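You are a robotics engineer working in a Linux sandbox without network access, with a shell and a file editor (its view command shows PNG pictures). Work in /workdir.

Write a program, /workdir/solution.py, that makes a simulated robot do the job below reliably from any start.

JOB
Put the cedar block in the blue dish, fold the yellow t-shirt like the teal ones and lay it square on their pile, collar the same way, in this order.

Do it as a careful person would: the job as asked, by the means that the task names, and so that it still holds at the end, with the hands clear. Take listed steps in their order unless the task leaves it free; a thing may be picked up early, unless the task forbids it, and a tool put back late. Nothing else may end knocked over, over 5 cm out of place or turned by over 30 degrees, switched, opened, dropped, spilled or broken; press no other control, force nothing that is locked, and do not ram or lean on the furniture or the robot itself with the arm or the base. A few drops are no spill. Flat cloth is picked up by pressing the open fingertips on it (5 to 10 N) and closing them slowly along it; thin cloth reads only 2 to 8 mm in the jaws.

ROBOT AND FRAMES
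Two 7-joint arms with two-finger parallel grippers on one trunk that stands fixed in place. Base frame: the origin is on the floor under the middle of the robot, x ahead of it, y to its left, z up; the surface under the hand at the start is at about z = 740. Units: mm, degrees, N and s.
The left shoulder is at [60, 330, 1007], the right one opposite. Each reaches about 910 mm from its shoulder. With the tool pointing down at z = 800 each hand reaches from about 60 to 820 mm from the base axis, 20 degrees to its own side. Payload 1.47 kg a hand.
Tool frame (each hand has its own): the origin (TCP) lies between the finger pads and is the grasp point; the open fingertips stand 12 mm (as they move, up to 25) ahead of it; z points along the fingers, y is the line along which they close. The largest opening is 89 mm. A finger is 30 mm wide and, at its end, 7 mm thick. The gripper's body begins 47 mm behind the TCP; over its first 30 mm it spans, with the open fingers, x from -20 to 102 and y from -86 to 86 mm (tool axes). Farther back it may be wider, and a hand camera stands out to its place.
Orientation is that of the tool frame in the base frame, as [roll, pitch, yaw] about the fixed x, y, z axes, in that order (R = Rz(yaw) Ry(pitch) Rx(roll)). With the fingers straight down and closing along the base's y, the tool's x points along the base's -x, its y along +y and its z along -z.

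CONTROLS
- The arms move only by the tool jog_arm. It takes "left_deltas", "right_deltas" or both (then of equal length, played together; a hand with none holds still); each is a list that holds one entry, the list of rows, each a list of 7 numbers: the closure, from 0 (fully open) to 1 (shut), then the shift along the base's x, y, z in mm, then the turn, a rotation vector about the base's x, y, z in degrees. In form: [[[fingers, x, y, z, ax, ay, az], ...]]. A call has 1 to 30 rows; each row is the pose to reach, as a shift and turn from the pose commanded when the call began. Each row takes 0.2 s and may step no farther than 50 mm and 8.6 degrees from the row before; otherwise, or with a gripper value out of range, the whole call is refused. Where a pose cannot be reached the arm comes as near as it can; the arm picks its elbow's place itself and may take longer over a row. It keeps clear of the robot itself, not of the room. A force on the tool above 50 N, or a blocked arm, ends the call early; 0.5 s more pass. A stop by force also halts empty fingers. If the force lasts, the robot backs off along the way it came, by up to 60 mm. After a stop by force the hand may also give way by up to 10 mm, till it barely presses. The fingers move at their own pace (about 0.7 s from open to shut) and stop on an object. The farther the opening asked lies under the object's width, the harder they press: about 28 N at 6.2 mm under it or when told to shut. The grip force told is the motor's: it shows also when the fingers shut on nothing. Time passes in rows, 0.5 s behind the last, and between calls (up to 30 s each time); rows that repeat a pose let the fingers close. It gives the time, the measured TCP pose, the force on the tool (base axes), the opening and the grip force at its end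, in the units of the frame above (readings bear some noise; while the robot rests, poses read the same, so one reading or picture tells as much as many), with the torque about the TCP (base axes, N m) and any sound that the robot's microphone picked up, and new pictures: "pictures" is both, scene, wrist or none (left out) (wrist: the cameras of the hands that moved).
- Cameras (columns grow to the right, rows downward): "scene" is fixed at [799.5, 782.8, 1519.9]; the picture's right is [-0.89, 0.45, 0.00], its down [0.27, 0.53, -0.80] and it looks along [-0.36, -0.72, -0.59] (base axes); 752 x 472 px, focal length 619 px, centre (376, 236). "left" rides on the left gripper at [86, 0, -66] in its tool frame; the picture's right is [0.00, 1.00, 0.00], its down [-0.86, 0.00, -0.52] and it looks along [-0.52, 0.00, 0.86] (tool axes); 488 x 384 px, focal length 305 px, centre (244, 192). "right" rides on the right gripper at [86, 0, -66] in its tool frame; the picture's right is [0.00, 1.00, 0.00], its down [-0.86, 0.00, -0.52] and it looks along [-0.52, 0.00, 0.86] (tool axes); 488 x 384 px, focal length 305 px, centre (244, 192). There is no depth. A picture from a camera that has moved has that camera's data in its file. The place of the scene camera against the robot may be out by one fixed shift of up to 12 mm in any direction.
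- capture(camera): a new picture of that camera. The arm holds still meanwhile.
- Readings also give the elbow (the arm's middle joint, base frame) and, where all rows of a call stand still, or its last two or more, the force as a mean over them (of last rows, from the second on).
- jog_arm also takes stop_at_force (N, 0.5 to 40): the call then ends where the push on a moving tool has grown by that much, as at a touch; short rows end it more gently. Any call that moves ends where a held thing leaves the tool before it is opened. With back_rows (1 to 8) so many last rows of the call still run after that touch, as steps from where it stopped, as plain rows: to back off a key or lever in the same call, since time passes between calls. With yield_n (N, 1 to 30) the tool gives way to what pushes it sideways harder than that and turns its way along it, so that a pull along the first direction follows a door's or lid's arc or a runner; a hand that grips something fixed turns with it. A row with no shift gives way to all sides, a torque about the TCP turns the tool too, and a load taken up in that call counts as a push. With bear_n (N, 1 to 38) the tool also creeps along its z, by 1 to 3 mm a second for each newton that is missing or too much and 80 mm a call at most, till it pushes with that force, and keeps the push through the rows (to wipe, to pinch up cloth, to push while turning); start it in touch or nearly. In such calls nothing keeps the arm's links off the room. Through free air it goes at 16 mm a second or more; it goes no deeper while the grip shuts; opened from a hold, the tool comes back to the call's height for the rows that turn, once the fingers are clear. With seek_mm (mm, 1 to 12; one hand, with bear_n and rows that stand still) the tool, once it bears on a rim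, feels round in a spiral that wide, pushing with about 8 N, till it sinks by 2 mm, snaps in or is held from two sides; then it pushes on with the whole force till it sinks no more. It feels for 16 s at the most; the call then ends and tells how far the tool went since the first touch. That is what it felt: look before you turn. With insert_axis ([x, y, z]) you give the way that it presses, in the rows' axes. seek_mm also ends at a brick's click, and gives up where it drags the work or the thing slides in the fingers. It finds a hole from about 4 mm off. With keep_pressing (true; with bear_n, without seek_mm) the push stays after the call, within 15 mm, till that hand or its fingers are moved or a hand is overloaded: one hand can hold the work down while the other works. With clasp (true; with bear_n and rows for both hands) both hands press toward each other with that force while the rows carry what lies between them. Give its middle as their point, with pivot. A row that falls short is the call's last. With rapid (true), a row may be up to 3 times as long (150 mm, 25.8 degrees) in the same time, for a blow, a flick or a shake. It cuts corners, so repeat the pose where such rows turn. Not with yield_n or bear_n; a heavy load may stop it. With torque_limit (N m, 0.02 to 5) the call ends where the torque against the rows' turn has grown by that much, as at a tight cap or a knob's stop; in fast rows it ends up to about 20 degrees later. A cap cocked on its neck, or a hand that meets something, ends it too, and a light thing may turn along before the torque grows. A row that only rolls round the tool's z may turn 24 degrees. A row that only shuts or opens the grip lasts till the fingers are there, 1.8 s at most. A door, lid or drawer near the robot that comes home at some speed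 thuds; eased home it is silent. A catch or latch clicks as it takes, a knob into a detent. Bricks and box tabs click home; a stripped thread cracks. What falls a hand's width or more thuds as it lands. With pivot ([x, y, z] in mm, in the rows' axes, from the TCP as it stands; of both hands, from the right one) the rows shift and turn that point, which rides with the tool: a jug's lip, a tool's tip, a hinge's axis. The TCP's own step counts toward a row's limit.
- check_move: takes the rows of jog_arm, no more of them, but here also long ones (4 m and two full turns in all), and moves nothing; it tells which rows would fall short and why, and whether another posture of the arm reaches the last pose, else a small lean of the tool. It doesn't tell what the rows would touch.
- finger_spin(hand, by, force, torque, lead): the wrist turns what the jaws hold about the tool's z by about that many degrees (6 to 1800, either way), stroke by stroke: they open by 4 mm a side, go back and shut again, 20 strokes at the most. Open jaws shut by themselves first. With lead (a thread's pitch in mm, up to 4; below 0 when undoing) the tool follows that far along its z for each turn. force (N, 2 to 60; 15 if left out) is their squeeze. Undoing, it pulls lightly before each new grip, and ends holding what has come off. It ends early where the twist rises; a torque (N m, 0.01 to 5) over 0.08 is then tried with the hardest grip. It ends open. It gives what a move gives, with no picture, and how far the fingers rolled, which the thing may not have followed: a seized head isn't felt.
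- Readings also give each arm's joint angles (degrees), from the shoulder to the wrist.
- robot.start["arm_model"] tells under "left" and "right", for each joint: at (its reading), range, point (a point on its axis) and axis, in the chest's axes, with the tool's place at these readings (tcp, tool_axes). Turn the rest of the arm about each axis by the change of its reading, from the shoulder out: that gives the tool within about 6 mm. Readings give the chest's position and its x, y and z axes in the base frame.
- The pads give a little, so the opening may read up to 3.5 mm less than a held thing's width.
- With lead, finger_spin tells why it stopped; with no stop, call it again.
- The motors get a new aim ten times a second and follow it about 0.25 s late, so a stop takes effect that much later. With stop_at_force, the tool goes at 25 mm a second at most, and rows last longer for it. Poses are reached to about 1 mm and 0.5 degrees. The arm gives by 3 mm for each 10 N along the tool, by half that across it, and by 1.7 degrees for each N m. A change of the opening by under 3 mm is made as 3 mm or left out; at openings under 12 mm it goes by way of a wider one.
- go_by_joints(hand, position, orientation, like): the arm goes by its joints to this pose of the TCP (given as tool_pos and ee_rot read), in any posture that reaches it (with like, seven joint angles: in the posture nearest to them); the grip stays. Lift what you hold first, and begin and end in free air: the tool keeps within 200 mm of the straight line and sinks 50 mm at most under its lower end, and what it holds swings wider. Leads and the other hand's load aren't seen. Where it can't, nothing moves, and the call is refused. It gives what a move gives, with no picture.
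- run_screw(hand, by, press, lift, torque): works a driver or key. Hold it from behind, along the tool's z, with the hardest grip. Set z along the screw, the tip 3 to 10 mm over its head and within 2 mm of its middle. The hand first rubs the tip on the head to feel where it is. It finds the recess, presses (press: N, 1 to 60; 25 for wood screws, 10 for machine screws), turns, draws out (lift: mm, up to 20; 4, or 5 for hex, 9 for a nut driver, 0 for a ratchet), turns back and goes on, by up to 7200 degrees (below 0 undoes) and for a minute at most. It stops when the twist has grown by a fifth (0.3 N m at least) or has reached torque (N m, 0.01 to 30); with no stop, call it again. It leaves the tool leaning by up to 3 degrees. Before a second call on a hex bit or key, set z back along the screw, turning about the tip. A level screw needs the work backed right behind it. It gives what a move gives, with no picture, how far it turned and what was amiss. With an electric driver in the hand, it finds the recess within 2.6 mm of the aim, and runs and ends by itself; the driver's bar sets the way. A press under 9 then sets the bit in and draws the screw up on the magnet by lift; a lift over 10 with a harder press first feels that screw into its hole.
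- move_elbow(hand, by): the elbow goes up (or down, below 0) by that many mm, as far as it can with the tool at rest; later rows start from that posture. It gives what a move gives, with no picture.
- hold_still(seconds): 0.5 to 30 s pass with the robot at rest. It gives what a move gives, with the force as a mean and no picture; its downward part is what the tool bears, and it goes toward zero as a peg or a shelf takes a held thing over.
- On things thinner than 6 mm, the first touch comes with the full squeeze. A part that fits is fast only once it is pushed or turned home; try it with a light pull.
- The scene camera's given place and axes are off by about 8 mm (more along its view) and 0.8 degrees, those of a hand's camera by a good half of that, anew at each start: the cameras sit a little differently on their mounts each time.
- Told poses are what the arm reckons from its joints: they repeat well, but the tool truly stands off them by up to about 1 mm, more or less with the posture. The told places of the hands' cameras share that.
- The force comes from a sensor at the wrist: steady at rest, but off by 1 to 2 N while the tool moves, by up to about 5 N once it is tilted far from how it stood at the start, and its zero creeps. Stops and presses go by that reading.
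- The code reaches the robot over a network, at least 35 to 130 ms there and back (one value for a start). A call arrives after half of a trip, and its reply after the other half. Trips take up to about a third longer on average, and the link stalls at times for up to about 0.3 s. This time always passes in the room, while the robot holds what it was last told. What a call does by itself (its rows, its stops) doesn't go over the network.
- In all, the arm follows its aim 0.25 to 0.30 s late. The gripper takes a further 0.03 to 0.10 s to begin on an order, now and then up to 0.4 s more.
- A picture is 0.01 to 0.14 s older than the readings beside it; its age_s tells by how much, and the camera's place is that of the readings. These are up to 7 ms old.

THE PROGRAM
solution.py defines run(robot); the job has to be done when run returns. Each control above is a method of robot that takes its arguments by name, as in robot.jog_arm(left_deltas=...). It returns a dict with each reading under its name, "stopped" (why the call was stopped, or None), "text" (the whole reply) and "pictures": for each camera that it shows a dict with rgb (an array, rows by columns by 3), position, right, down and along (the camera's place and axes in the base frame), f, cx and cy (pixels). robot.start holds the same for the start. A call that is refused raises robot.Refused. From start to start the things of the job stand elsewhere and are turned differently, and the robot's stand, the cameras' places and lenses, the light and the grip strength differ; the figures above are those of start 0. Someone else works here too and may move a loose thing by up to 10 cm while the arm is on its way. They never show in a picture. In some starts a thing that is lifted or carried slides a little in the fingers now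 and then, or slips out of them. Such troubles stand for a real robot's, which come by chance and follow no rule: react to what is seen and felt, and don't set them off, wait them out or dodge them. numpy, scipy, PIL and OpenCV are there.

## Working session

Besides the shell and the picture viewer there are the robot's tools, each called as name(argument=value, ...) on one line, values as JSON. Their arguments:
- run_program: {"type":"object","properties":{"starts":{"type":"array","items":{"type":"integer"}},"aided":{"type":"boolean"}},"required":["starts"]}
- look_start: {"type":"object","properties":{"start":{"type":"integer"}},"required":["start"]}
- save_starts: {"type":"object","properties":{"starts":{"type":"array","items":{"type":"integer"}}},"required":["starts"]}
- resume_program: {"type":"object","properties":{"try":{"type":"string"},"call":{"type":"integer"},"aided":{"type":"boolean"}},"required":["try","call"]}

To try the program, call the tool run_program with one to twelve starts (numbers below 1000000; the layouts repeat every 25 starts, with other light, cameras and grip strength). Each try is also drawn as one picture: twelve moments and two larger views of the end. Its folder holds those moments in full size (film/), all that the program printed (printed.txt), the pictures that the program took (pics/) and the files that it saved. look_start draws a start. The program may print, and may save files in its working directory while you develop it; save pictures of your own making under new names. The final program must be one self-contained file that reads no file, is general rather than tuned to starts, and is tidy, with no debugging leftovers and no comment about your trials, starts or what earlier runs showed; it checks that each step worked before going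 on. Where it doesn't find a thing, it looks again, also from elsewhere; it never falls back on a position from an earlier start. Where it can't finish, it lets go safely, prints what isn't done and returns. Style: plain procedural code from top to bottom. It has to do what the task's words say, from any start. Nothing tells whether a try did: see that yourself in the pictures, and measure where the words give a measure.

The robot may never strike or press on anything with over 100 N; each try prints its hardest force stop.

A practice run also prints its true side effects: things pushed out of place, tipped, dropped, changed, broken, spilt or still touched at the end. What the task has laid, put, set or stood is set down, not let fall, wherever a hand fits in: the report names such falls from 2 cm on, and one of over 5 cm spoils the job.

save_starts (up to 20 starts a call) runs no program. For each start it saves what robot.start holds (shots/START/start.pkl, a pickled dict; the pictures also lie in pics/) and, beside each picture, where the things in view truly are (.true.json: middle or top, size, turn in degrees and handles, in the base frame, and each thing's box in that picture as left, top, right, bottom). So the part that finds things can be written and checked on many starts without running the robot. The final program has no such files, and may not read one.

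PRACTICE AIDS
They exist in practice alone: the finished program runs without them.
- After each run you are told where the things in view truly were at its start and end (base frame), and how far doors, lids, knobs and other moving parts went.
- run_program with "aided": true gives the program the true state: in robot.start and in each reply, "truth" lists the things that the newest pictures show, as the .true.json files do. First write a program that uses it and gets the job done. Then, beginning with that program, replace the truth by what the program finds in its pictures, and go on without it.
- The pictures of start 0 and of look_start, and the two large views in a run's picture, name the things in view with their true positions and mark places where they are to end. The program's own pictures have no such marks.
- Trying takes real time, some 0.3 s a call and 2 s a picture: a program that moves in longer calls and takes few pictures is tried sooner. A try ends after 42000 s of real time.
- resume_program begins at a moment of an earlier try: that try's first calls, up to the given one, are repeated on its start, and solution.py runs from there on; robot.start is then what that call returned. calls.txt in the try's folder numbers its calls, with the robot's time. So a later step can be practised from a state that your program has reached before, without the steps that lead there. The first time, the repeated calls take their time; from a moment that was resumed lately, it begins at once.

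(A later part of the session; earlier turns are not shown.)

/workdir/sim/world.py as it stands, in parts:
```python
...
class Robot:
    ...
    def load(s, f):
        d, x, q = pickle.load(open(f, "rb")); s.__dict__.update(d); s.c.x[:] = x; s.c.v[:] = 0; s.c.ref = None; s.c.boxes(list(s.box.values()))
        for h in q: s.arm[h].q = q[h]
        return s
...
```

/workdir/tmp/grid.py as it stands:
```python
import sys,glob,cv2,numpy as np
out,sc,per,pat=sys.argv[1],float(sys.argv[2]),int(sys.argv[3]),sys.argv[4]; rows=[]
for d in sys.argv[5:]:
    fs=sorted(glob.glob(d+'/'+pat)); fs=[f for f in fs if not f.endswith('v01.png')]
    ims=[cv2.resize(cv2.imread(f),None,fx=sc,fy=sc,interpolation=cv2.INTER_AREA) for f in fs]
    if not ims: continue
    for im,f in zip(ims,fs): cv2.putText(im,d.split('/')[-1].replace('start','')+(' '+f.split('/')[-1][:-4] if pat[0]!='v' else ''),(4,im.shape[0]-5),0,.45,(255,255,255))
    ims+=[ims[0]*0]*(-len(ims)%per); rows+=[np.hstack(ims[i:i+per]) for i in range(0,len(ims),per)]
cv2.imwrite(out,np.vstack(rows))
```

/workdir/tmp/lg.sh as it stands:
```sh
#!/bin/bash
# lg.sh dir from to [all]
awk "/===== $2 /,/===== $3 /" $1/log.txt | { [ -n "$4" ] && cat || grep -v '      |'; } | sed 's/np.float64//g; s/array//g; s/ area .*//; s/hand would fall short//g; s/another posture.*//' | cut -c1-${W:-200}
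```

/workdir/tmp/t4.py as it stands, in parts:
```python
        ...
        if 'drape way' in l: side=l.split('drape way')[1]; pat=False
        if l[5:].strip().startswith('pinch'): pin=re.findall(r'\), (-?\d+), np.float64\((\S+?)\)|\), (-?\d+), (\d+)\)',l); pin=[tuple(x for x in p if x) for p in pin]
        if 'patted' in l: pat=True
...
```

View /workdir/runs/016_start102/film.png

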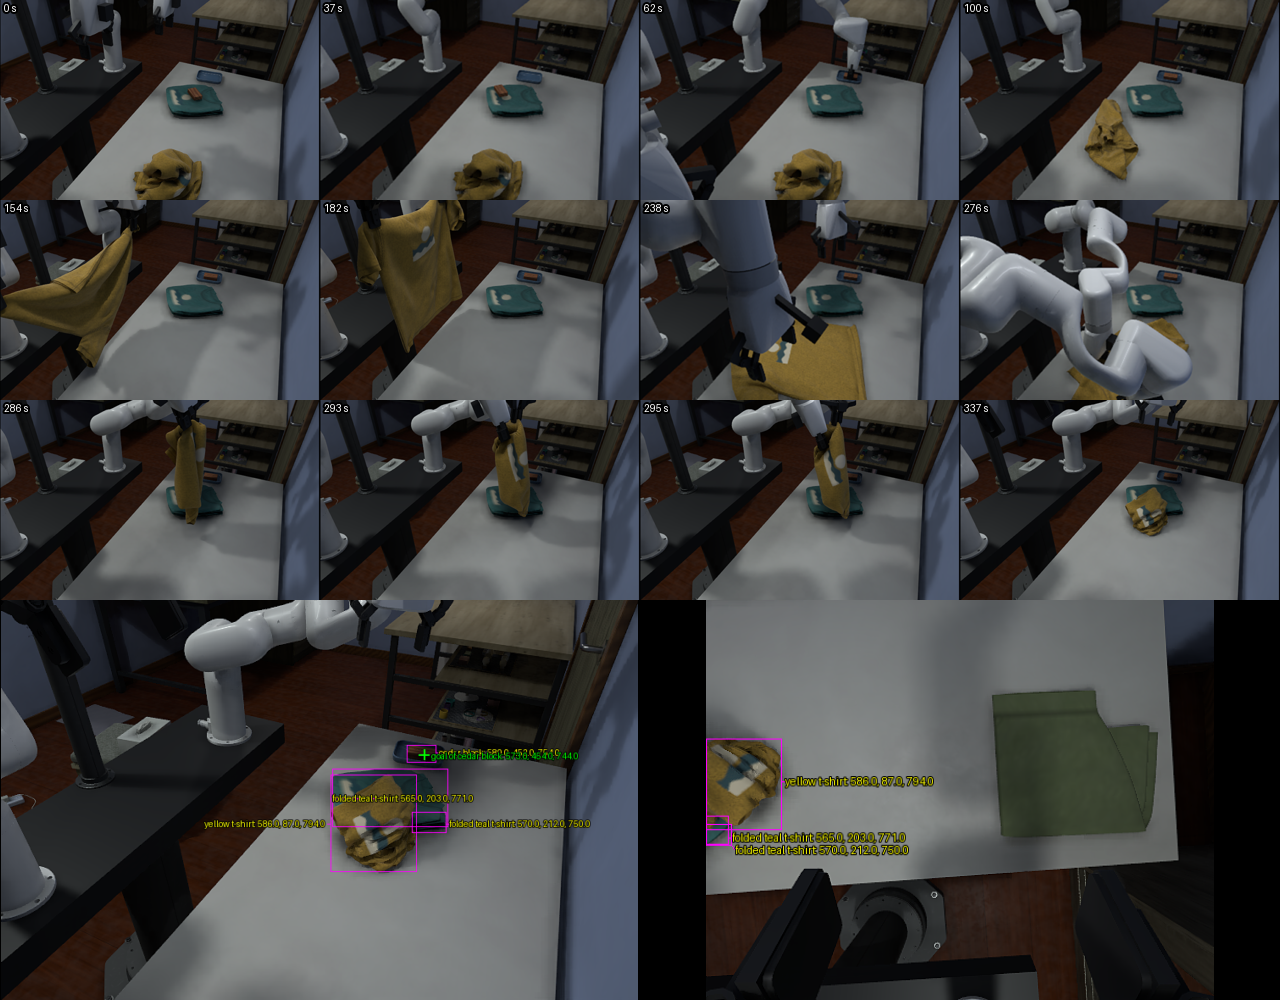

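```bash
cd /workdir; W=200 tmp/lg.sh runs/016_start102 7 9 all | grep -E '^ *[0-9]+\.[0-9] ' | sed 's/ W[0-9]*$//; s/time_s.*//' | tail -n +38 | cut -c1-200 | head -50; grep -E "SHORT|stopped in|REFUSED|refused" runs/016_*/log.txt | grep -v "force on the tool changed" | grep -v start102 | cut -c1-230; python3 - <<'E'
import pickle
d=pickle.load(open('/workdir/shots/2/start.pkl','rb')); m=d['arm_model']['left']
print([ (j['range']) for j in (m['joints'] if 'joints' in m else m.values()) if isinstance(j,dict) and 'range' in j] or m)
E
```

```text
293.9       | l [572, 88, 1158] w4.6 f[-2, 3, -2] q[-12, 70, 134, 60, -87, 127, -175] r [544, 51, 1094] w4.2 f[1, -2, 1] q[17, 9, 22, 95, -1, 53, 6] 
293.9 SHORT 0 of 13 404 
294.7       | l [572, 93, 1151] w4.6 f[-7, 10, -9] q[-13, 72, 134, 62, -87, 127, -175] r [542, 61, 1078] w4.2 f[7, -9, 8] q[18, 9, 22, 97, -3, 49, 10] 
294.7 SHORT 0 of 12 396 
297.0       | l [570, 94, 1164] w44.5 f[-6, 5, 11] q[-13, 70, 134, 60, -86, 127, -175] r [533, 57, 1092] w45.2 f[6, -4, -11] q[19, 9, 22, 94, -3, 55, 10] 
297.0 SHORT 0 of 4 57 
298.0       | l [574, 97, 1158] w44.8 f[-1, 9, 9] q[-13, 70, 133, 59, -86, 127, -176] r [536, 56, 1113] w45.2 f[1, -8, -10] q[18, 7, 22, 95, -2, 52, 10] 
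298.0 SHORT 1 of 3 63 
298.0 ready refused
302.3       | l [574, 92, 1152] w44.5 f[0, 0, 0] q[-12, 70, 132, 60, -86, 127, -176] r [564, -560, 1051] w45.2 f[0, 1, 0] q[-13, 6, -12, 99, 1, 65, -2] 
302.3 SHORT 13 of 14 13 
303.6       | l [574, 93, 1152] w88.5 f[0, 0, 0] q[-12, 70, 132, 60, -86, 127, -176] r [564, -560, 1050] w45.2 f[0, 0, 0] q[-13, 6, -12, 99, 1, 65, -2] 
303.6 SHORT 0 of 14 102 
304.4       | l [574, 93, 1152] w88.5 f[0, 0, 0] q[-12, 70, 132, 60, -86, 127, -176] r [564, -560, 1051] w45.2 f[0, 1, 0] q[-13, 6, -12, 99, 1, 65, -2] 
304.4 SHORT 0 of 13 102 
305.2       | l [573, 94, 1151] w88.5 f[0, -1, 0] q[-13, 70, 132, 60, -86, 127, -175] r [564, -560, 1051] w45.2 f[0, 0, 0] q[-13, 6, -12, 99, 1, 65, -2] 
305.2 SHORT 0 of 14 259 
306.0       | l [572, 96, 1150] w88.5 f[0, 0, 0] q[-13, 71, 132, 61, -86, 127, -175] r [564, -560, 1051] w45.2 f[0, 1, 0] q[-13, 6, -12, 99, 1, 65, -2] 
306.0 SHORT 0 of 13 257 
306.0 ===== 8 packet
308.5       | l [572, 96, 1150] w88.5 f[0, 0, 0] q[-13, 70, 132, 61, -86, 128, -176] r [557, -539, 1066] w88.5 f[0, 0, 0] q[-12, 2, -11, 102, 0, 64, 0] 
308.5 SHORT 1 of 18 417 
309.5       | l [571, 97, 1149] w88.5 f[-1, 0, 0] q[-13, 71, 132, 61, -86, 128, -176] r [550, -518, 1080] w88.5 f[0, 0, 0] q[-11, -2, -10, 104, -1, 64, 0] 
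309.5 SHORT 0 of 16 391 
310.7       | l [571, 97, 1148] w88.5 f[0, 0, 0] q[-12, 72, 134, 61, -87, 129, -175] r [544, -511, 1093] w88.5 f[0, 0, -1] q[-11, -5, -10, 106, -1, 64, 0] 
310.7 SHORT 1 of 18 247 
311.6       | l [570, 98, 1148] w88.5 f[0, 0, 0] q[-13, 72, 134, 61, -87, 129, -175] r [538, -505, 1106] w88.5 f[0, 0, 0] q[-10, -7, -9, 106, 0, 65, -1] 
311.6 SHORT 0 of 16 232 
312.9       | l [570, 99, 1146] w88.5 f[0, 0, 0] q[-13, 72, 134, 62, -87, 129, -175] r [532, -486, 1117] w88.5 f[0, 0, -1] q[-10, -10, -8, 108, -1, 65, 0] 
312.9 SHORT 1 of 18 359 
313.9       | l [570, 101, 1146] w88.5 f[0, 0, 0] q[-13, 72, 134, 62, -87, 129, -175] r [527, -468, 1129] w88.5 f[0, 0, 0] q[-9, -12, -7, 109, -1, 65, 1] 
313.9 SHORT 0 of 16 357 
315.3       | l [570, 101, 1146] w88.5 f[0, 0, -1] q[-13, 72, 134, 62, -87, 129, -175] r [526, -452, 1140] w88.5 f[0, 0, 0] q[-8, -14, -6, 109, -1, 66, 2] 
315.3 SHORT 1 of 18 291 
316.2       | l [570, 101, 1146] w88.5 f[0, 0, 0] q[-13, 72, 134, 62, -87, 129, -175] r [526, -437, 1150] w88.5 f[0, 0, 0] q[-7, -14, -5, 108, -2, 67, 3] 
316.2 SHORT 0 of 16 274 
317.8       | l [570, 101, 1145] w88.5 f[0, 0, 0] q[-13, 72, 134, 62, -87, 129, -175] r [522, -453, 1159] w88.5 f[0, 0, 0] q[-8, -15, -6, 108, -1, 67, -1] 
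317.8 SHORT 1 of 18 292 
318.6       | l [570, 102, 1145] w88.5 f[0, 0, 0] q[-13, 72, 134, 62, -87, 129, -176] r [516, -468, 1168] w88.5 f[0, 0, 0] q[-8, -16, -8, 107, 0, 67, -4] 
318.6 SHORT 0 of 16 274 
320.0       | l [569, 103, 1144] w88.5 f[0, 0, 0] q[-13, 72, 134, 62, -86, 129, -176] r [512, -452, 1175] w88.5 f[1, 0, -1] q[-8, -18, -7, 108, 0, 67, -2] 
320.0 SHORT 1 of 18 287 
321.0       | l [569, 104, 1143] w88.5 f[0, 0, 0] q[-14, 72, 134, 62, -86, 129, -175] r [508, -435, 1183] w88.5 f[0, 0, 0] q[-7, -20, -6, 109, 0, 67, -1] 
321.0 SHORT 0 of 16 277 
322.4       | l [568, 105, 1143] w88.9 f[0, 0, 0] q[-14, 72, 134, 62, -86, 129, -175] r [505, -421, 1190] w88.5 f[0, 0, -1] q[-7, -21, -4, 109, -1, 68, 0] 
322.4 SHORT 0 of 18 315 
323.3       | l [568, 107, 1142] w88.5 f[0, 0, 0] q[-14, 73, 134, 63, -86, 129, -175] r [501, -407, 1198] w88.5 f[0, 1, -1] q[-6, -22, -4, 110, 0, 68, 0] 
323.3 SHORT 0 of 17 314 
324.1       | l [568, 108, 1141] w88.5 f[0, 0, 0] q[-14, 72, 134, 62, -86, 130, -175] r [498, -394, 1203] w88.5 f[0, 1, -1] q[-6, -23, -2, 110, -1, 69, 2] 
324.1 SHORT 0 of 16 313 
runs/016_start100/log.txt:234.6 SHORT 14 of 17 30 time_s: 234.6
runs/016_start100/log.txt:236.3 SHORT 0 of 2 27 time_s: 236.3
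runs/016_start100/log.txt:237.2 SHORT 0 of 1 27 time_s: 237.2
runs/016_start100/log.txt:241.4 SHORT 0 of 15 500 time_s: 241.4
runs/016_start100/log.txt:549.7 SHORT 14 of 17 36 time_s: 549.7
runs/016_start100/log.txt:551.4 SHORT 0 of 2 33 time_s: 551.4
runs/016_start100/log.txt:552.2 SHORT 0 of 1 31 time_s: 552.2
runs/016_start100/log.txt:554.2 SHORT 1 of 4 22 time_s: 554.2
runs/016_start100/log.txt:555.0 SHORT 0 of 15 500 time_s: 555.0
runs/016_start100/log.txt:650.2 SHORT 14 of 17 15 time_s: 650.2
runs/016_start100/log.txt:656.6 SHORT 0 of 15 498 time_s: 656.6
runs/016_start104/log.txt:415.8 SHORT 1 of 2 21 time_s: 415.8
runs/016_start104/log.txt:961.8 SHORT 0 of 2 42 time_s: 961.8
runs/016_start106/log.txt:469.0 SHORT 2 of 4 45 time_s: 469.0
runs/016_start106/log.txt:469.8 SHORT 3 of 5 23 time_s: 469.8
runs/016_start106/log.txt:489.1 SHORT 12 of 23 213 time_s: 489.1
runs/016_start106/log.txt:490.7 SHORT 0 of 10 206 time_s: 490.7
runs/016_start110/log.txt:400.3 SHORT 17 of 20 100 time_s: 400.3
runs/016_start110/log.txt:403.9 SHORT 0 of 16 638 time_s: 403.9
{'at': [60.9, -30.76, -22.98, 118.65, -11.48, 89.95, -139.03], 'range': [[-175.0, 175.0], [-116.0, 118.0], [-175.0, 175.0], [-3.0, 181.0], [-175.0, 175.0], [-95.0, 178.0], [-175.0, 175.0]], 'point': [[60.0, 330.0, 0.0], [60.0, 330.0, 0.0], [-12.9, 461.0, 251.8], [25.2, 434.6, 276.5], [294.3, 222.3, 352.8], [294.3, 222.3, 352.8], [351.9, 172.4, 256.0]], 'axis': [[0.0, 0.0, -1.0], [0.8738, 0.4863, 0.0], [0.2487, -0.447, -0.8593], [0.6413, 0.7409, -0.1997], [-0.7563, 0.6543, -0.0012], [0.6543, 0.7563, -0.0008], [-0.0011, 0.002, 1.0]], 'slides': [False, False, False, False, False, False, False], 'tcp': [352.1, 172.1, 106.2], 'tool_axes': [[-1.0, -0.0019, -0.0011], [-0.0019, 1.0, -0.002], [0.0011, -0.002, -1.0]]}
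```

```bash
cd /workdir; f(){ grep -E '^ *[0-9]+\.[0-9] ' $1/log.txt | awk -v a=$2 -v b=$3 '$1>=a&&$1<=b' | sed 's/ W[0-9]*$//; s/time_s.*//; s/np.float64//g; s/array//g' | cut -c1-200; echo; }; f runs/016_start100 222 246; f runs/016_start110 388 410; f runs/016_start106 455 495; f runs/016_start104 408 422
```

```text
223.0       | l [437, 31, 769] w40.0 f[0, 0, 2] q[11, 24, 27, 126, -19, 34, -32] r [475, -417, 768] w40.0 f[0, 0, 1] q[-5, 13, -6, 139, 4, 28, 67] stopped in row 16 (left hand): the force on the tool 
230.2       | l [437, 30, 770] w7.9 f[-1, -1, 6] q[11, 24, 27, 126, -19, 34, -31] r [477, -417, 767] w3.2 f[0, 0, 6] q[-6, 14, -6, 138, 4, 28, 67] 
230.2 plan 8.58 [ 680. -380.] 30 -1 390.0
234.6       | l [243, -346, 1106] w6.8 f[0, -2, 0] q[48, 35, 38, 60, -10, 67, 16] r [451, -770, 1121] w2.9 f[0, 0, 0] q[-38, 26, -24, 60, 22, 95, -1] 
234.6 SHORT 14 of 17 30 
236.3       | l [242, -349, 1108] w6.8 f[0, -2, 0] q[49, 36, 38, 59, -10, 68, 17] r [448, -773, 1123] w2.9 f[0, 0, 0] q[-39, 27, -24, 58, 23, 97, -1] 
236.3 SHORT 0 of 2 27 
237.2       | l [242, -349, 1108] w6.8 f[0, -2, 0] q[49, 36, 38, 59, -10, 68, 17] r [451, -772, 1124] w2.9 f[0, 0, 0] q[-39, 28, -24, 57, 23, 98, -1] 
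237.2 SHORT 0 of 1 27 
240.6       | l [214, -338, 1122] w6.8 f[2, -4, 0] q[54, 37, 37, 51, -11, 78, 22] r [468, -804, 1123] w2.9 f[-2, 2, 0] q[-77, 37, 46, 50, -15, 93, 15] 
240.6 taut 449 526 528 False
241.4       | l [213, -338, 1122] w6.8 f[1, -3, -1] q[54, 37, 37, 51, -11, 78, 22] r [469, -806, 1095] w2.9 f[-2, 2, 0] q[-74, 41, 44, 47, -16, 96, 15] 
241.4 SHORT 0 of 15 500 
244.9       | l [552, -150, 823] w6.8 f[1, -3, 0] q[29, 62, 27, 49, -12, 75, -13] r [803, -609, 776] w2.9 f[-2, 1, 0] q[-38, 74, 37, 47, -31, 45, 41] 

392.8       | l [458, 62, 1251] w3.2 f[-1, -1, 0] q[0, -17, 26, 95, 10, 73, 48] r [702, -7, 1248] w4.8 f[-1, 0, 0] q[10, 30, 19, 50, 13, 63, 25] 
394.9       | l [425, 67, 1258] w3.2 f[-1, 0, 0] q[1, -23, 25, 98, 12, 75, 47] r [738, -14, 1248] w4.8 f[-1, 0, 1] q[10, 34, 19, 46, 13, 58, 21] 
394.9 taut 257 330 330 False
400.3       | l [352, -346, 845] w3.2 f[-1, -1, 0] q[44, 54, 41, 75, -66, 52, 126] r [671, -439, 829] w4.8 f[0, 0, 0] q[-14, 40, -4, 84, 30, 62, -26] 
400.3 SHORT 17 of 20 100 
402.9       | l [338, -337, 910] w44.8 f[-1, 0, 0] q[42, 47, 44, 77, -61, 56, 123] r [669, -453, 896] w44.8 f[-1, 0, 0] q[-16, 36, -5, 79, 28, 71, -23] 
403.9       | l [337, -337, 918] w44.8 f[-1, -1, 0] q[43, 46, 44, 77, -60, 56, 123] r [669, -452, 927] w44.8 f[0, 0, 1] q[-16, 35, -5, 77, 27, 75, -21] 
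403.9 SHORT 0 of 16 638 
407.5       | l [395, 173, 1297] w88.3 f[-1, 0, 0] q[10, -35, 14, 105, -5, 78, 24] r [394, -237, 1297] w89.0 f[0, 0, 0] q[-5, -42, 14, 109, 4, 77, 8] 
407.5 print [487. 127.] 153.8 sun [([-54.,  -1.])] band [ 23. 113.] None
407.5 pile (([562.94230014,  89.49128543]), (-26.19839228148726))
407.5 ===== 13 ['heap', 'strand', 'strand', 'diagonal', 'shoulder', 'shoulder', 'halved', 'piled', 'strand', 'strand', 'diagonal', 'hem'] area 99804.0 [] wall 13336
407.5 fit 0.81 [ 99. 171.] [ 115. -189.] 80
407.5 pick shoulder 1 [ 352. -367.] [ 352. -368.] False
407.5 pick shoulder -1 [ 644. -433.] [ 628. -454.] False
407.5 pick hem 1 [421. -72.] [388. -78.] True
407.5 pick hem -1 [ 743. -160.] [ 698. -142.] True

459.0       | l [398, 270, 1297] w88.9 f[1, 2, 0] q[10, -40, 3, 109, -5, 77, 12] r [618, -379, 1040] w88.9 f[-1, 0, -1] q[-4, 8, -1, 98, 0, 64, 0] 
461.6       | l [568, 94, 1040] w88.9 f[1, 1, 0] q[5, 8, 21, 98, -3, 64, 2] r [618, -378, 1040] w88.9 f[-1, 0, -1] q[-4, 8, -1, 98, 0, 64, 0] 
461.6 check 3 left hand would fall short: row 1 (row 1: the arm would meet the other arm; short by 143.0 mm and 10.0 degrees; another posture of the arm reaches the last pose)
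461.6 check 3 every row is in reach
461.6 halved cost 51 drop 239 [([233, 150]), ([ 233, -150])] ((31.117748473681903), ([ 340., -100.]), 0, 1, (330.3333333333333))
461.6 check 14 every row is in reach
461.6 pinch {'left': (([ 586., -307.]), -45, (34.)), 'right': (([376., -93.]), 57, 30)}
465.1       | l [583, -305, 772] w40.0 f[1, 1, 1] q[43, 72, 16, 51, -32, 26, 23] r [375, -94, 771] w40.5 f[-1, 0, 0] q[43, 7, 0, 149, 98, 8, -110] 
466.9       | l [585, -309, 771] w4.8 f[0, 2, 6] q[43, 73, 16, 49, -32, 27, 22] r [392, -102, 770] w0.0 f[-2, 0, 6] q[41, 8, -2, 148, 95, 9, -110] 
469.0       | l [585, -309, 771] w4.8 f[0, 2, 5] q[43, 73, 16, 49, -32, 27, 22] r [389, -108, 792] w45.1 f[-1, 0, 0] q[41, 2, -2, 152, 81, 10, -97] 
469.0 SHORT 2 of 4 45 
469.0 pinch {'right': (([ 384., -101.]), 57, 30)}
469.8       | l [585, -309, 771] w4.8 f[0, 2, 5] q[43, 73, 16, 49, -32, 27, 22] r [389, -108, 792] w40.0 f[-1, 0, -1] q[41, 2, -2, 152, 81, 10, -97] 
469.8 SHORT 3 of 5 23 
471.5       | l [585, -309, 771] w4.8 f[0, 1, 5] q[43, 73, 16, 49, -32, 27, 22] r [383, -103, 771] w40.0 f[0, 0, 2] q[41, 8, 0, 149, 101, 8, -115] 
473.4       | l [585, -309, 771] w4.8 f[0, 1, 5] q[43, 73, 16, 49, -32, 27, 22] r [400, -112, 771] w2.4 f[-2, 1, 5] q[39, 8, -2, 148, 97, 10, -114] 
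473.4 plan 31.12 [ 340. -100.] 0 1 330.33
479.4       | l [668, 52, 1037] w2.0 f[0, 1, 0] q[22, 40, 6, 50, -4, 85, 117] r [659, -241, 1040] w2.4 f[-1, 1, -1] q[-16, 31, 37, 68, -18, 86, -175] 
482.9       | l [340, 49, 781] w2.0 f[1, 0, 0] q[28, 7, 16, 144, -3, 28, 139] r [330, -239, 781] w2.4 f[-1, 0, -1] q[-98, 21, 110, 160, -34, 37, -150] 
485.0       | l [340, 49, 850] w44.9 f[0, 0, 0] q[28, -4, 17, 142, 2, 41, 134] r [332, -238, 852] w45.1 f[-1, 0, -1] q[-108, 35, 125, 156, -34, 57, -148] 
489.1       | l [372, 192, 1122] w88.9 f[1, 1, 0] q[30, -37, 3, 129, -15, 76, 77] r [366, -169, 1105] w88.9 f[-1, 0, 0] q[-18, 82, 143, 112, -70, 156, -175] 
489.1 SHORT 12 of 23 213 
490.7       | l [375, 204, 1140] w88.9 f[1, 1, 0] q[30, -38, 2, 127, -16, 77, 72] r [366, -168, 1105] w88.9 f[-1, 0, 0] q[-18, 82, 143, 112, -70, 156, -175] 
490.7 SHORT 0 of 10 206 
490.7 print [500. 249.] 163.7 sun [([-53.,   0.])] band [ 24. 112.] None
490.7 pile (([581.97434629, 225.44642955]), (-16.2969109648285))
490.7 ===== 15 ['heap', 'strand', 'diagonal', 'hem', 'shoulder', 'halved', 'piled', 'strand', 'strand', 'strand', 'diagonal', 'hem', 'shoulder', 'halved'] area 86424.0 [] wall 13752
490.7 print [394. -90.] 173.4 sun [([-55.,  -4.])] band [ 24. 109.] None
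490.7 chest [1. 1. 1.]
490.7 halved 243.36 [np.True_, np.True_]

408.2       | l [510, -284, 1173] w3.7 f[0, 1, -1] q[56, 37, 11, 50, -46, 61, 82] r [638, -231, 1173] w5.1 f[0, 0, -1] q[-5, 27, 10, 51, 17, 99, -32] 
412.8       | l [543, -341, 821] w3.7 f[1, 2, 0] q[55, 68, 10, 50, -68, 40, 111] r [680, -284, 819] w5.1 f[0, 0, 0] q[-7, 49, 7, 69, 14, 75, -43] 
414.8       | l [517, -333, 879] w44.9 f[0, 1, 0] q[55, 56, 10, 62, -68, 41, 113] r [686, -295, 887] w45.2 f[0, 0, 0] q[-8, 48, 7, 60, 13, 85, -42] 
415.8       | l [517, -333, 939] w44.9 f[0, 1, 0] q[55, 52, 12, 61, -64, 45, 107] r [686, -295, 959] w45.2 f[0, 0, 0] q[-8, 48, 8, 48, 13, 96, -39] 
415.8 SHORT 1 of 2 21 
418.8       | l [567, 566, 1040] w44.9 f[0, 0, 0] q[-2, 8, -25, 98, 4, 64, -3] r [686, -295, 960] w45.2 f[0, 0, 0] q[-8, 48, 8, 48, 13, 96, -39] 
420.8       | l [567, 566, 1040] w44.9 f[0, 1, 0] q[-1, 9, -25, 98, 4, 64, -3] r [515, -269, 1129] w88.4 f[0, 0, 0] q[-12, -25, 10, 124, 25, 55, -43] 
```

```bash
cd /workdir; python3 tmp/grid.py tmp/a.png 0.62 7 'v[012]*.png' runs/016_start100 runs/016_start101
```

```text
(no output)
```

View /workdir/tmp/a.png

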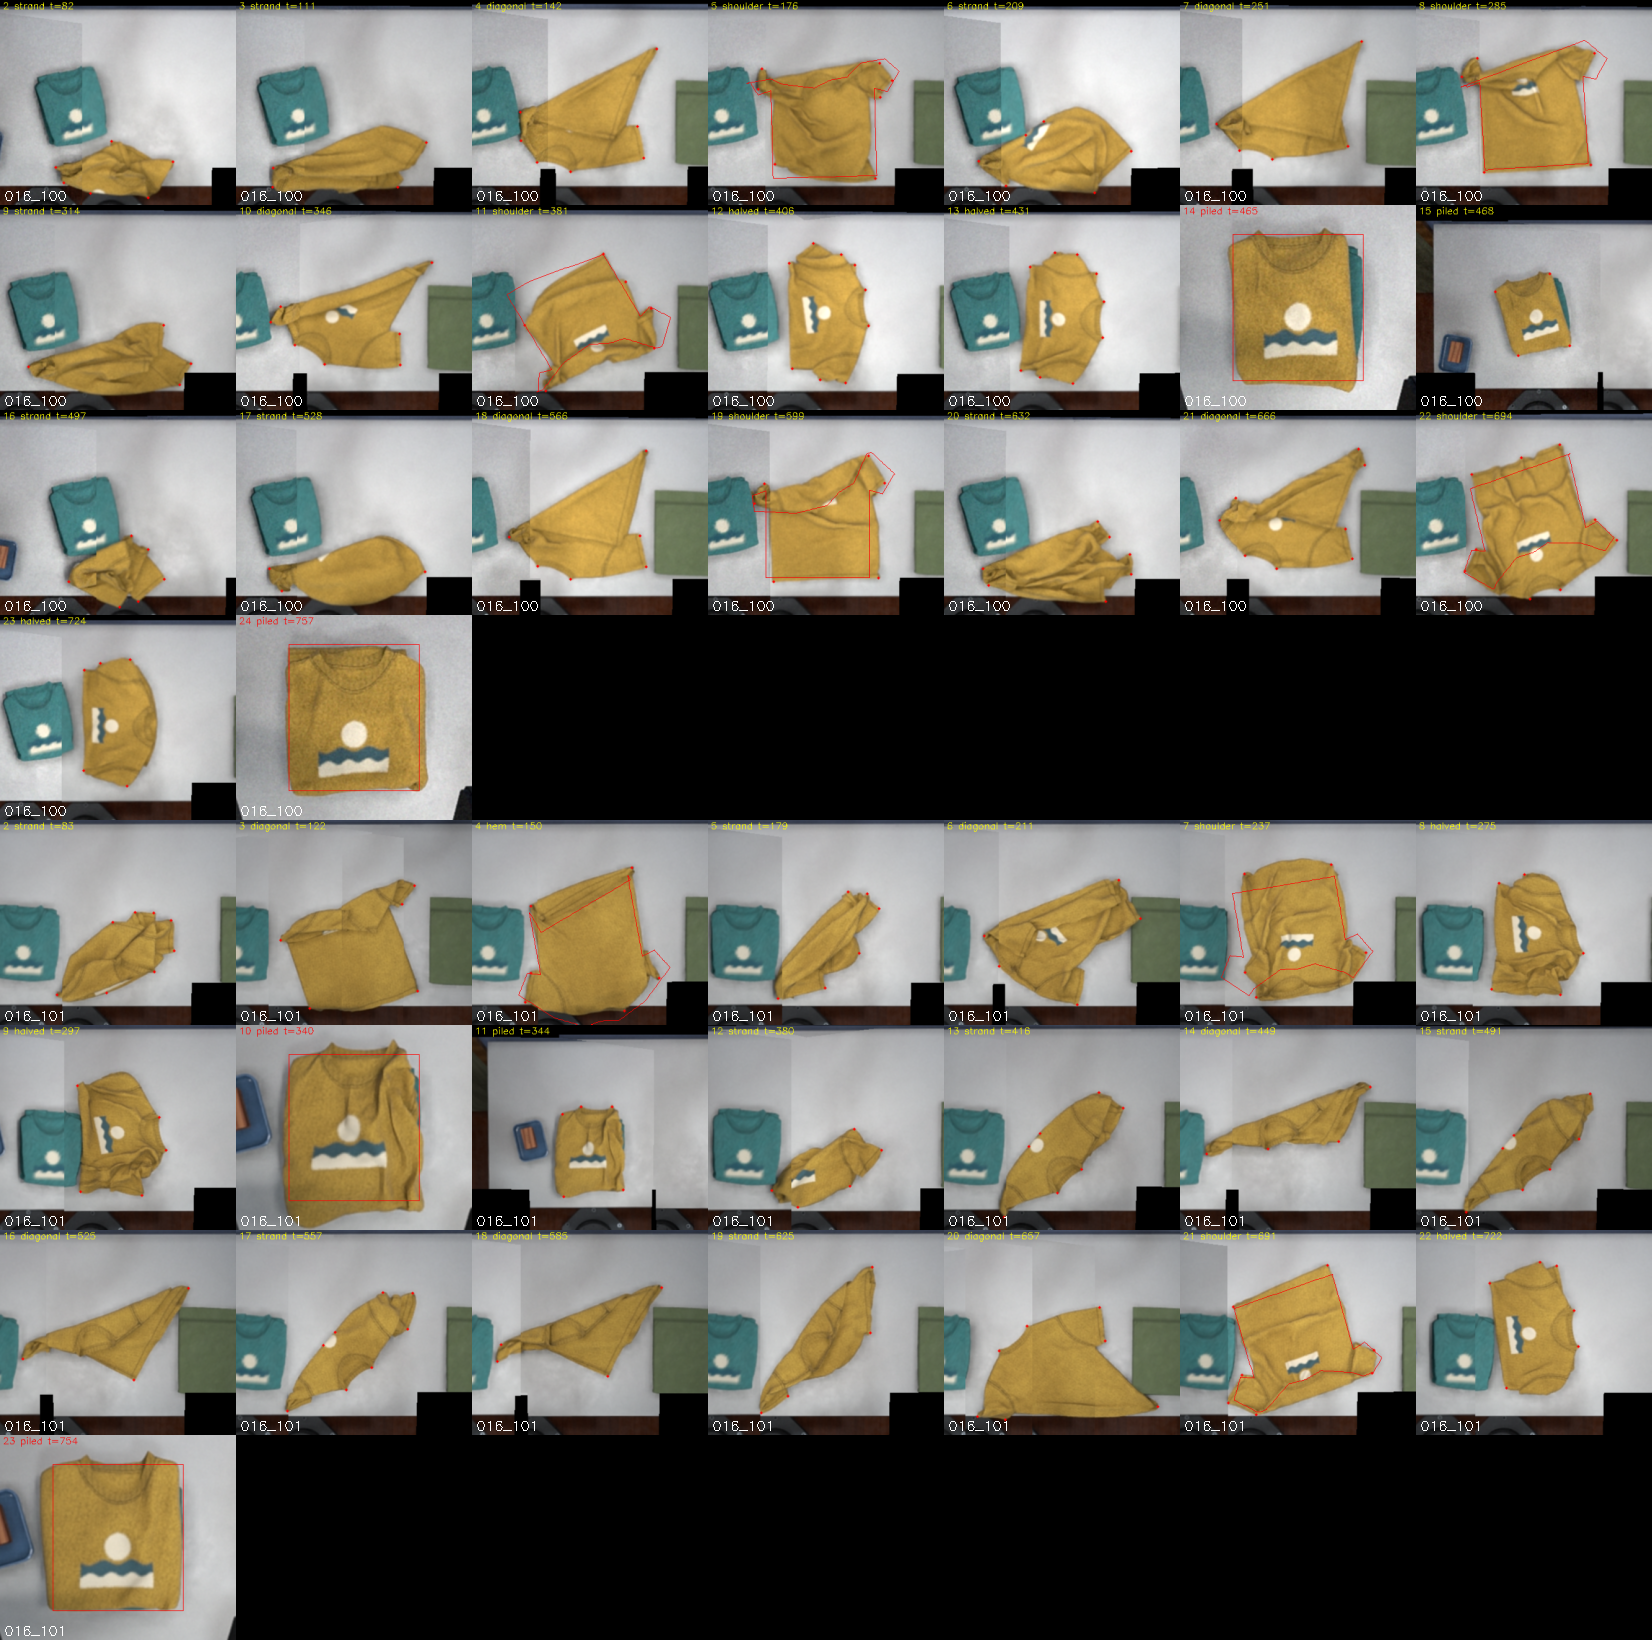

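```bash
cd /workdir; for a in "100 4 6" "100 7 9" "100 18 20" "101 4 5" "101 13 17"; do set -- $a; W=170 tmp/lg.sh runs/016_start$1 $2 $3 | grep -v "check .* every\|=====\| pile (" ; echo; done
```

```text
142.2 apex [ 450. -512.] 261 {1: (8.0), -1: (24508.0)}
149.2 shoulder cost 39 drop 407 [([ 65., 136.]), ([  65., -136.])] ((26.38901523503739), ([ 720., -300.]), 10, -1, (407.22145856547127))
149.2 pinch {'left': (([ 559., -140.]), -113, (0.)), 'right': (([ 446., -377.]), 63, (0.))}
160.2 plan 26.39 [ 720. -300.] 10 -1 407.22
165.4 taut 262 295 297 False
176.9 print [528.  -6.] -167.4 sun [([-53.,  -3.])] band [ 24. 113.] None
176.9 fit 0.89 [115. 189.] [  65. -136.] 50
176.9 pick shoulder 1 [ 687. -189.] [ 710. -180.] False
176.9 pick shoulder -1 [ 762. -477.] [ 762. -478.] True
176.9 pick hem 1 [ 384. -161.] [ 430. -166.] True
176.9 pick hem -1 [ 392. -495.] [ 384. -490.] False
182.0 pinch {'right': (([ 738., -474.]), -12, (0.))}
195.7 plan 0.71 [420.  40.] -80 1 645.0
209.2 print [530. -12.] -168.1 sun [([-53., -13.])] band [ 24. 113.] None

251.4 apex [ 488. -556.] 254 {1: (8.0), -1: (16968.0)}
258.4 shoulder cost 23 drop 407 [([ 65., 136.]), ([  65., -136.])] ((22.641998152261593), ([ 740., -280.]), 20, -1, (407.22145856547127))
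258.4 pinch {'left': (([ 554., -162.]), -105, (0.)), 'right': (([ 482., -421.]), 68, (0.))}
269.3 plan 22.64 [ 740. -280.] 20 -1 407.22
274.6 taut 268 294 297 False
285.2 print [528.  -6.] -167.1 sun [([-53.,  -3.])] band [ 23. 112.] None
285.2 fit 0.86 [115. 189.] [ 34. -72.] 80
285.2 print [ 664. -299.] -169.5 sun [] band [20. 81.] None
285.2 print [ 661. -291.] -172.0 sun [] band [19. 69.] None
285.2 print [ 664. -299.] -169.5 sun [] band [20. 81.] None
285.2 print [ 664. -299.] -169.5 sun [] band [20. 81.] 2.89
285.2 pick shoulder 1 [ 721. -202.] [ 738. -198.] False
285.2 pick shoulder -1 [ 822. -470.] [ 808. -468.] True
285.2 pick hem 1 [ 411. -168.] [ 404. -164.] True
285.2 pick hem -1 [ 432. -501.] [ 428. -508.] False
291.1 pinch {'right': (([ 784., -465.]), -11, (8.))}
300.4 plan 0.71 [420.  40.] -80 1 645.0
314.5 print [529.  -7.] -167.6 sun [([-54.,  -6.])] band [ 23. 115.] None

566.1 apex [ 454. -588.] 300 {1: (8.0), -1: (19764.0)}
571.8 shoulder cost 23 drop 407 [([ 65., 136.]), ([  65., -136.])] ((22.513269083407074), ([ 740., -280.]), 20, -1, (407.22145856547127))
571.8 pinch {'left': (([ 546., -195.]), -107, (4.)), 'right': (([ 448., -453.]), 62, (0.))}
582.8 plan 22.51 [ 740. -280.] 20 -1 407.22
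588.7 taut 274 301 301 False
599.7 print [528.  -5.] -167.5 sun [([-53.,  -2.])] band [ 24. 111.] None
599.7 fit 0.87 [188. 198.] [  65. -136.] 25
599.7 pick shoulder 1 [ 626. -233.] [ 626. -148.] False
599.7 pick shoulder -1 [ 818. -463.] [ 812. -462.] True
599.7 pick hem 1 [ 419. -136.] [ 406. -160.] True
599.7 pick hem -1 [ 419. -470.] [ 418. -498.] False
606.1 pinch {'right': (([ 789., -454.]), -20, (8.))}
615.6 plan 0.71 [420.  40.] -80 1 645.0
632.6 print [529.  -8.] -168.1 sun [([-53.,  -9.])] band [ 24. 115.] None

150.3 fit 0.92 [399. 150.] [ 453. -153.] 0
150.3 pick shoulder 1 [ 319. -199.] [ 338. -198.] True
150.3 pick shoulder -1 [ 373. -494.] [ 392. -474.] True
150.3 pick hem 1 [ 594. -158.] [ 680. -124.] False
150.3 pick hem -1 [ 765. -446.] [ 804. -450.] True
156.4 pinch {'right': (([ 408., -456.]), 50, (0.))}
165.2 plan 5.4 [ 400. -120.] -50 1 568.33
179.6 print [473.  16.] 178.8 sun [([-54.,  -3.])] band [ 24. 114.] None

416.2 strand (([ 338., -106.]), (170.58113596646842), np.float32(0.7927301)) (([ 690., -490.]), (-73.47837484981041), np.float32(0.68213457)) 520.92
422.6 diagonal cost 79 drop 320 [([  65., -136.]), ([453., 153.])] ((6.543469512752123), ([ 680., -360.]), 30, -1, (390.0))
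422.6 check 10 left : row 5 (row 5: the arm would meet the other arm; short by 61.0 mm and 3.0 degrees; 
422.6 diagonal cost 80 drop 320 [([  65., -136.]), ([453., 153.])] ((7.488492094006458), ([ 660., -380.]), 20, -1, (345.0))
422.6 pinch {'left': (([ 360., -110.]), -46, (0.)), 'right': (([ 684., -469.]), -48, (0.))}
432.8 plan 7.49 [ 660. -380.] 20 -1 345.0
438.1 taut 483 529 529 False
449.3 print [477.  15.] 177.4 sun [([-54.,  -3.])] band [ 25. 114.] None
455.2 pinch {'right': (([ 555., -130.]), -48, (0.))}
477.1 plan 5.4 [ 400. -120.] -50 1 568.33
491.7 print [477.  15.] 177.2 sun [([-54.,  -3.])] band [ 25. 114.] None
491.7 strand (([ 354., -108.]), (153.43152674925275), np.float32(0.76875484)) (([ 736., -508.]), (-34.558624166941144), np.float32(0.70533645)) 553.1
497.9 diagonal cost 37 drop 320 [([  65., -136.]), ([453., 153.])] ((7.932790600935677), ([ 680., -360.]), 30, -1, (390.0))
497.9 check 10 left : row 5 (row 5: the arm would meet the other arm; short by 69.0 mm and 4.0 degrees; 
497.9 diagonal cost 37 drop 320 [([  65., -136.]), ([453., 153.])] ((8.151448138458086), ([ 660., -380.]), 20, -1, (345.0))
497.9 pinch {'left': (([ 374., -118.]), -50, (0.)), 'right': (([ 718., -496.]), -49, (0.))}
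509.1 plan 8.15 [ 660. -380.] 20 -1 345.0
515.4 taut 510 555 556 False
525.7 print [477.  16.] 177.5 sun [([-54.,  -2.])] band [ 25. 114.] None
525.7 apex [ 474. -476.] 207 {1: (1468.0), -1: (20.0)}
530.1 pinch {'right': (([ 561., -133.]), -44, (0.))}
543.5 plan 5.4 [ 400. -120.] -50 1 568.33
557.5 print [477.  15.] 177.4 sun [([-54.,  -3.])] band [ 25. 114.] None
```

```bash
cd /workdir; python3 tmp/grid.py tmp/b.png 0.62 7 'v[012]*.png' runs/016_start104 runs/016_start106
```

```text
(no output)
```

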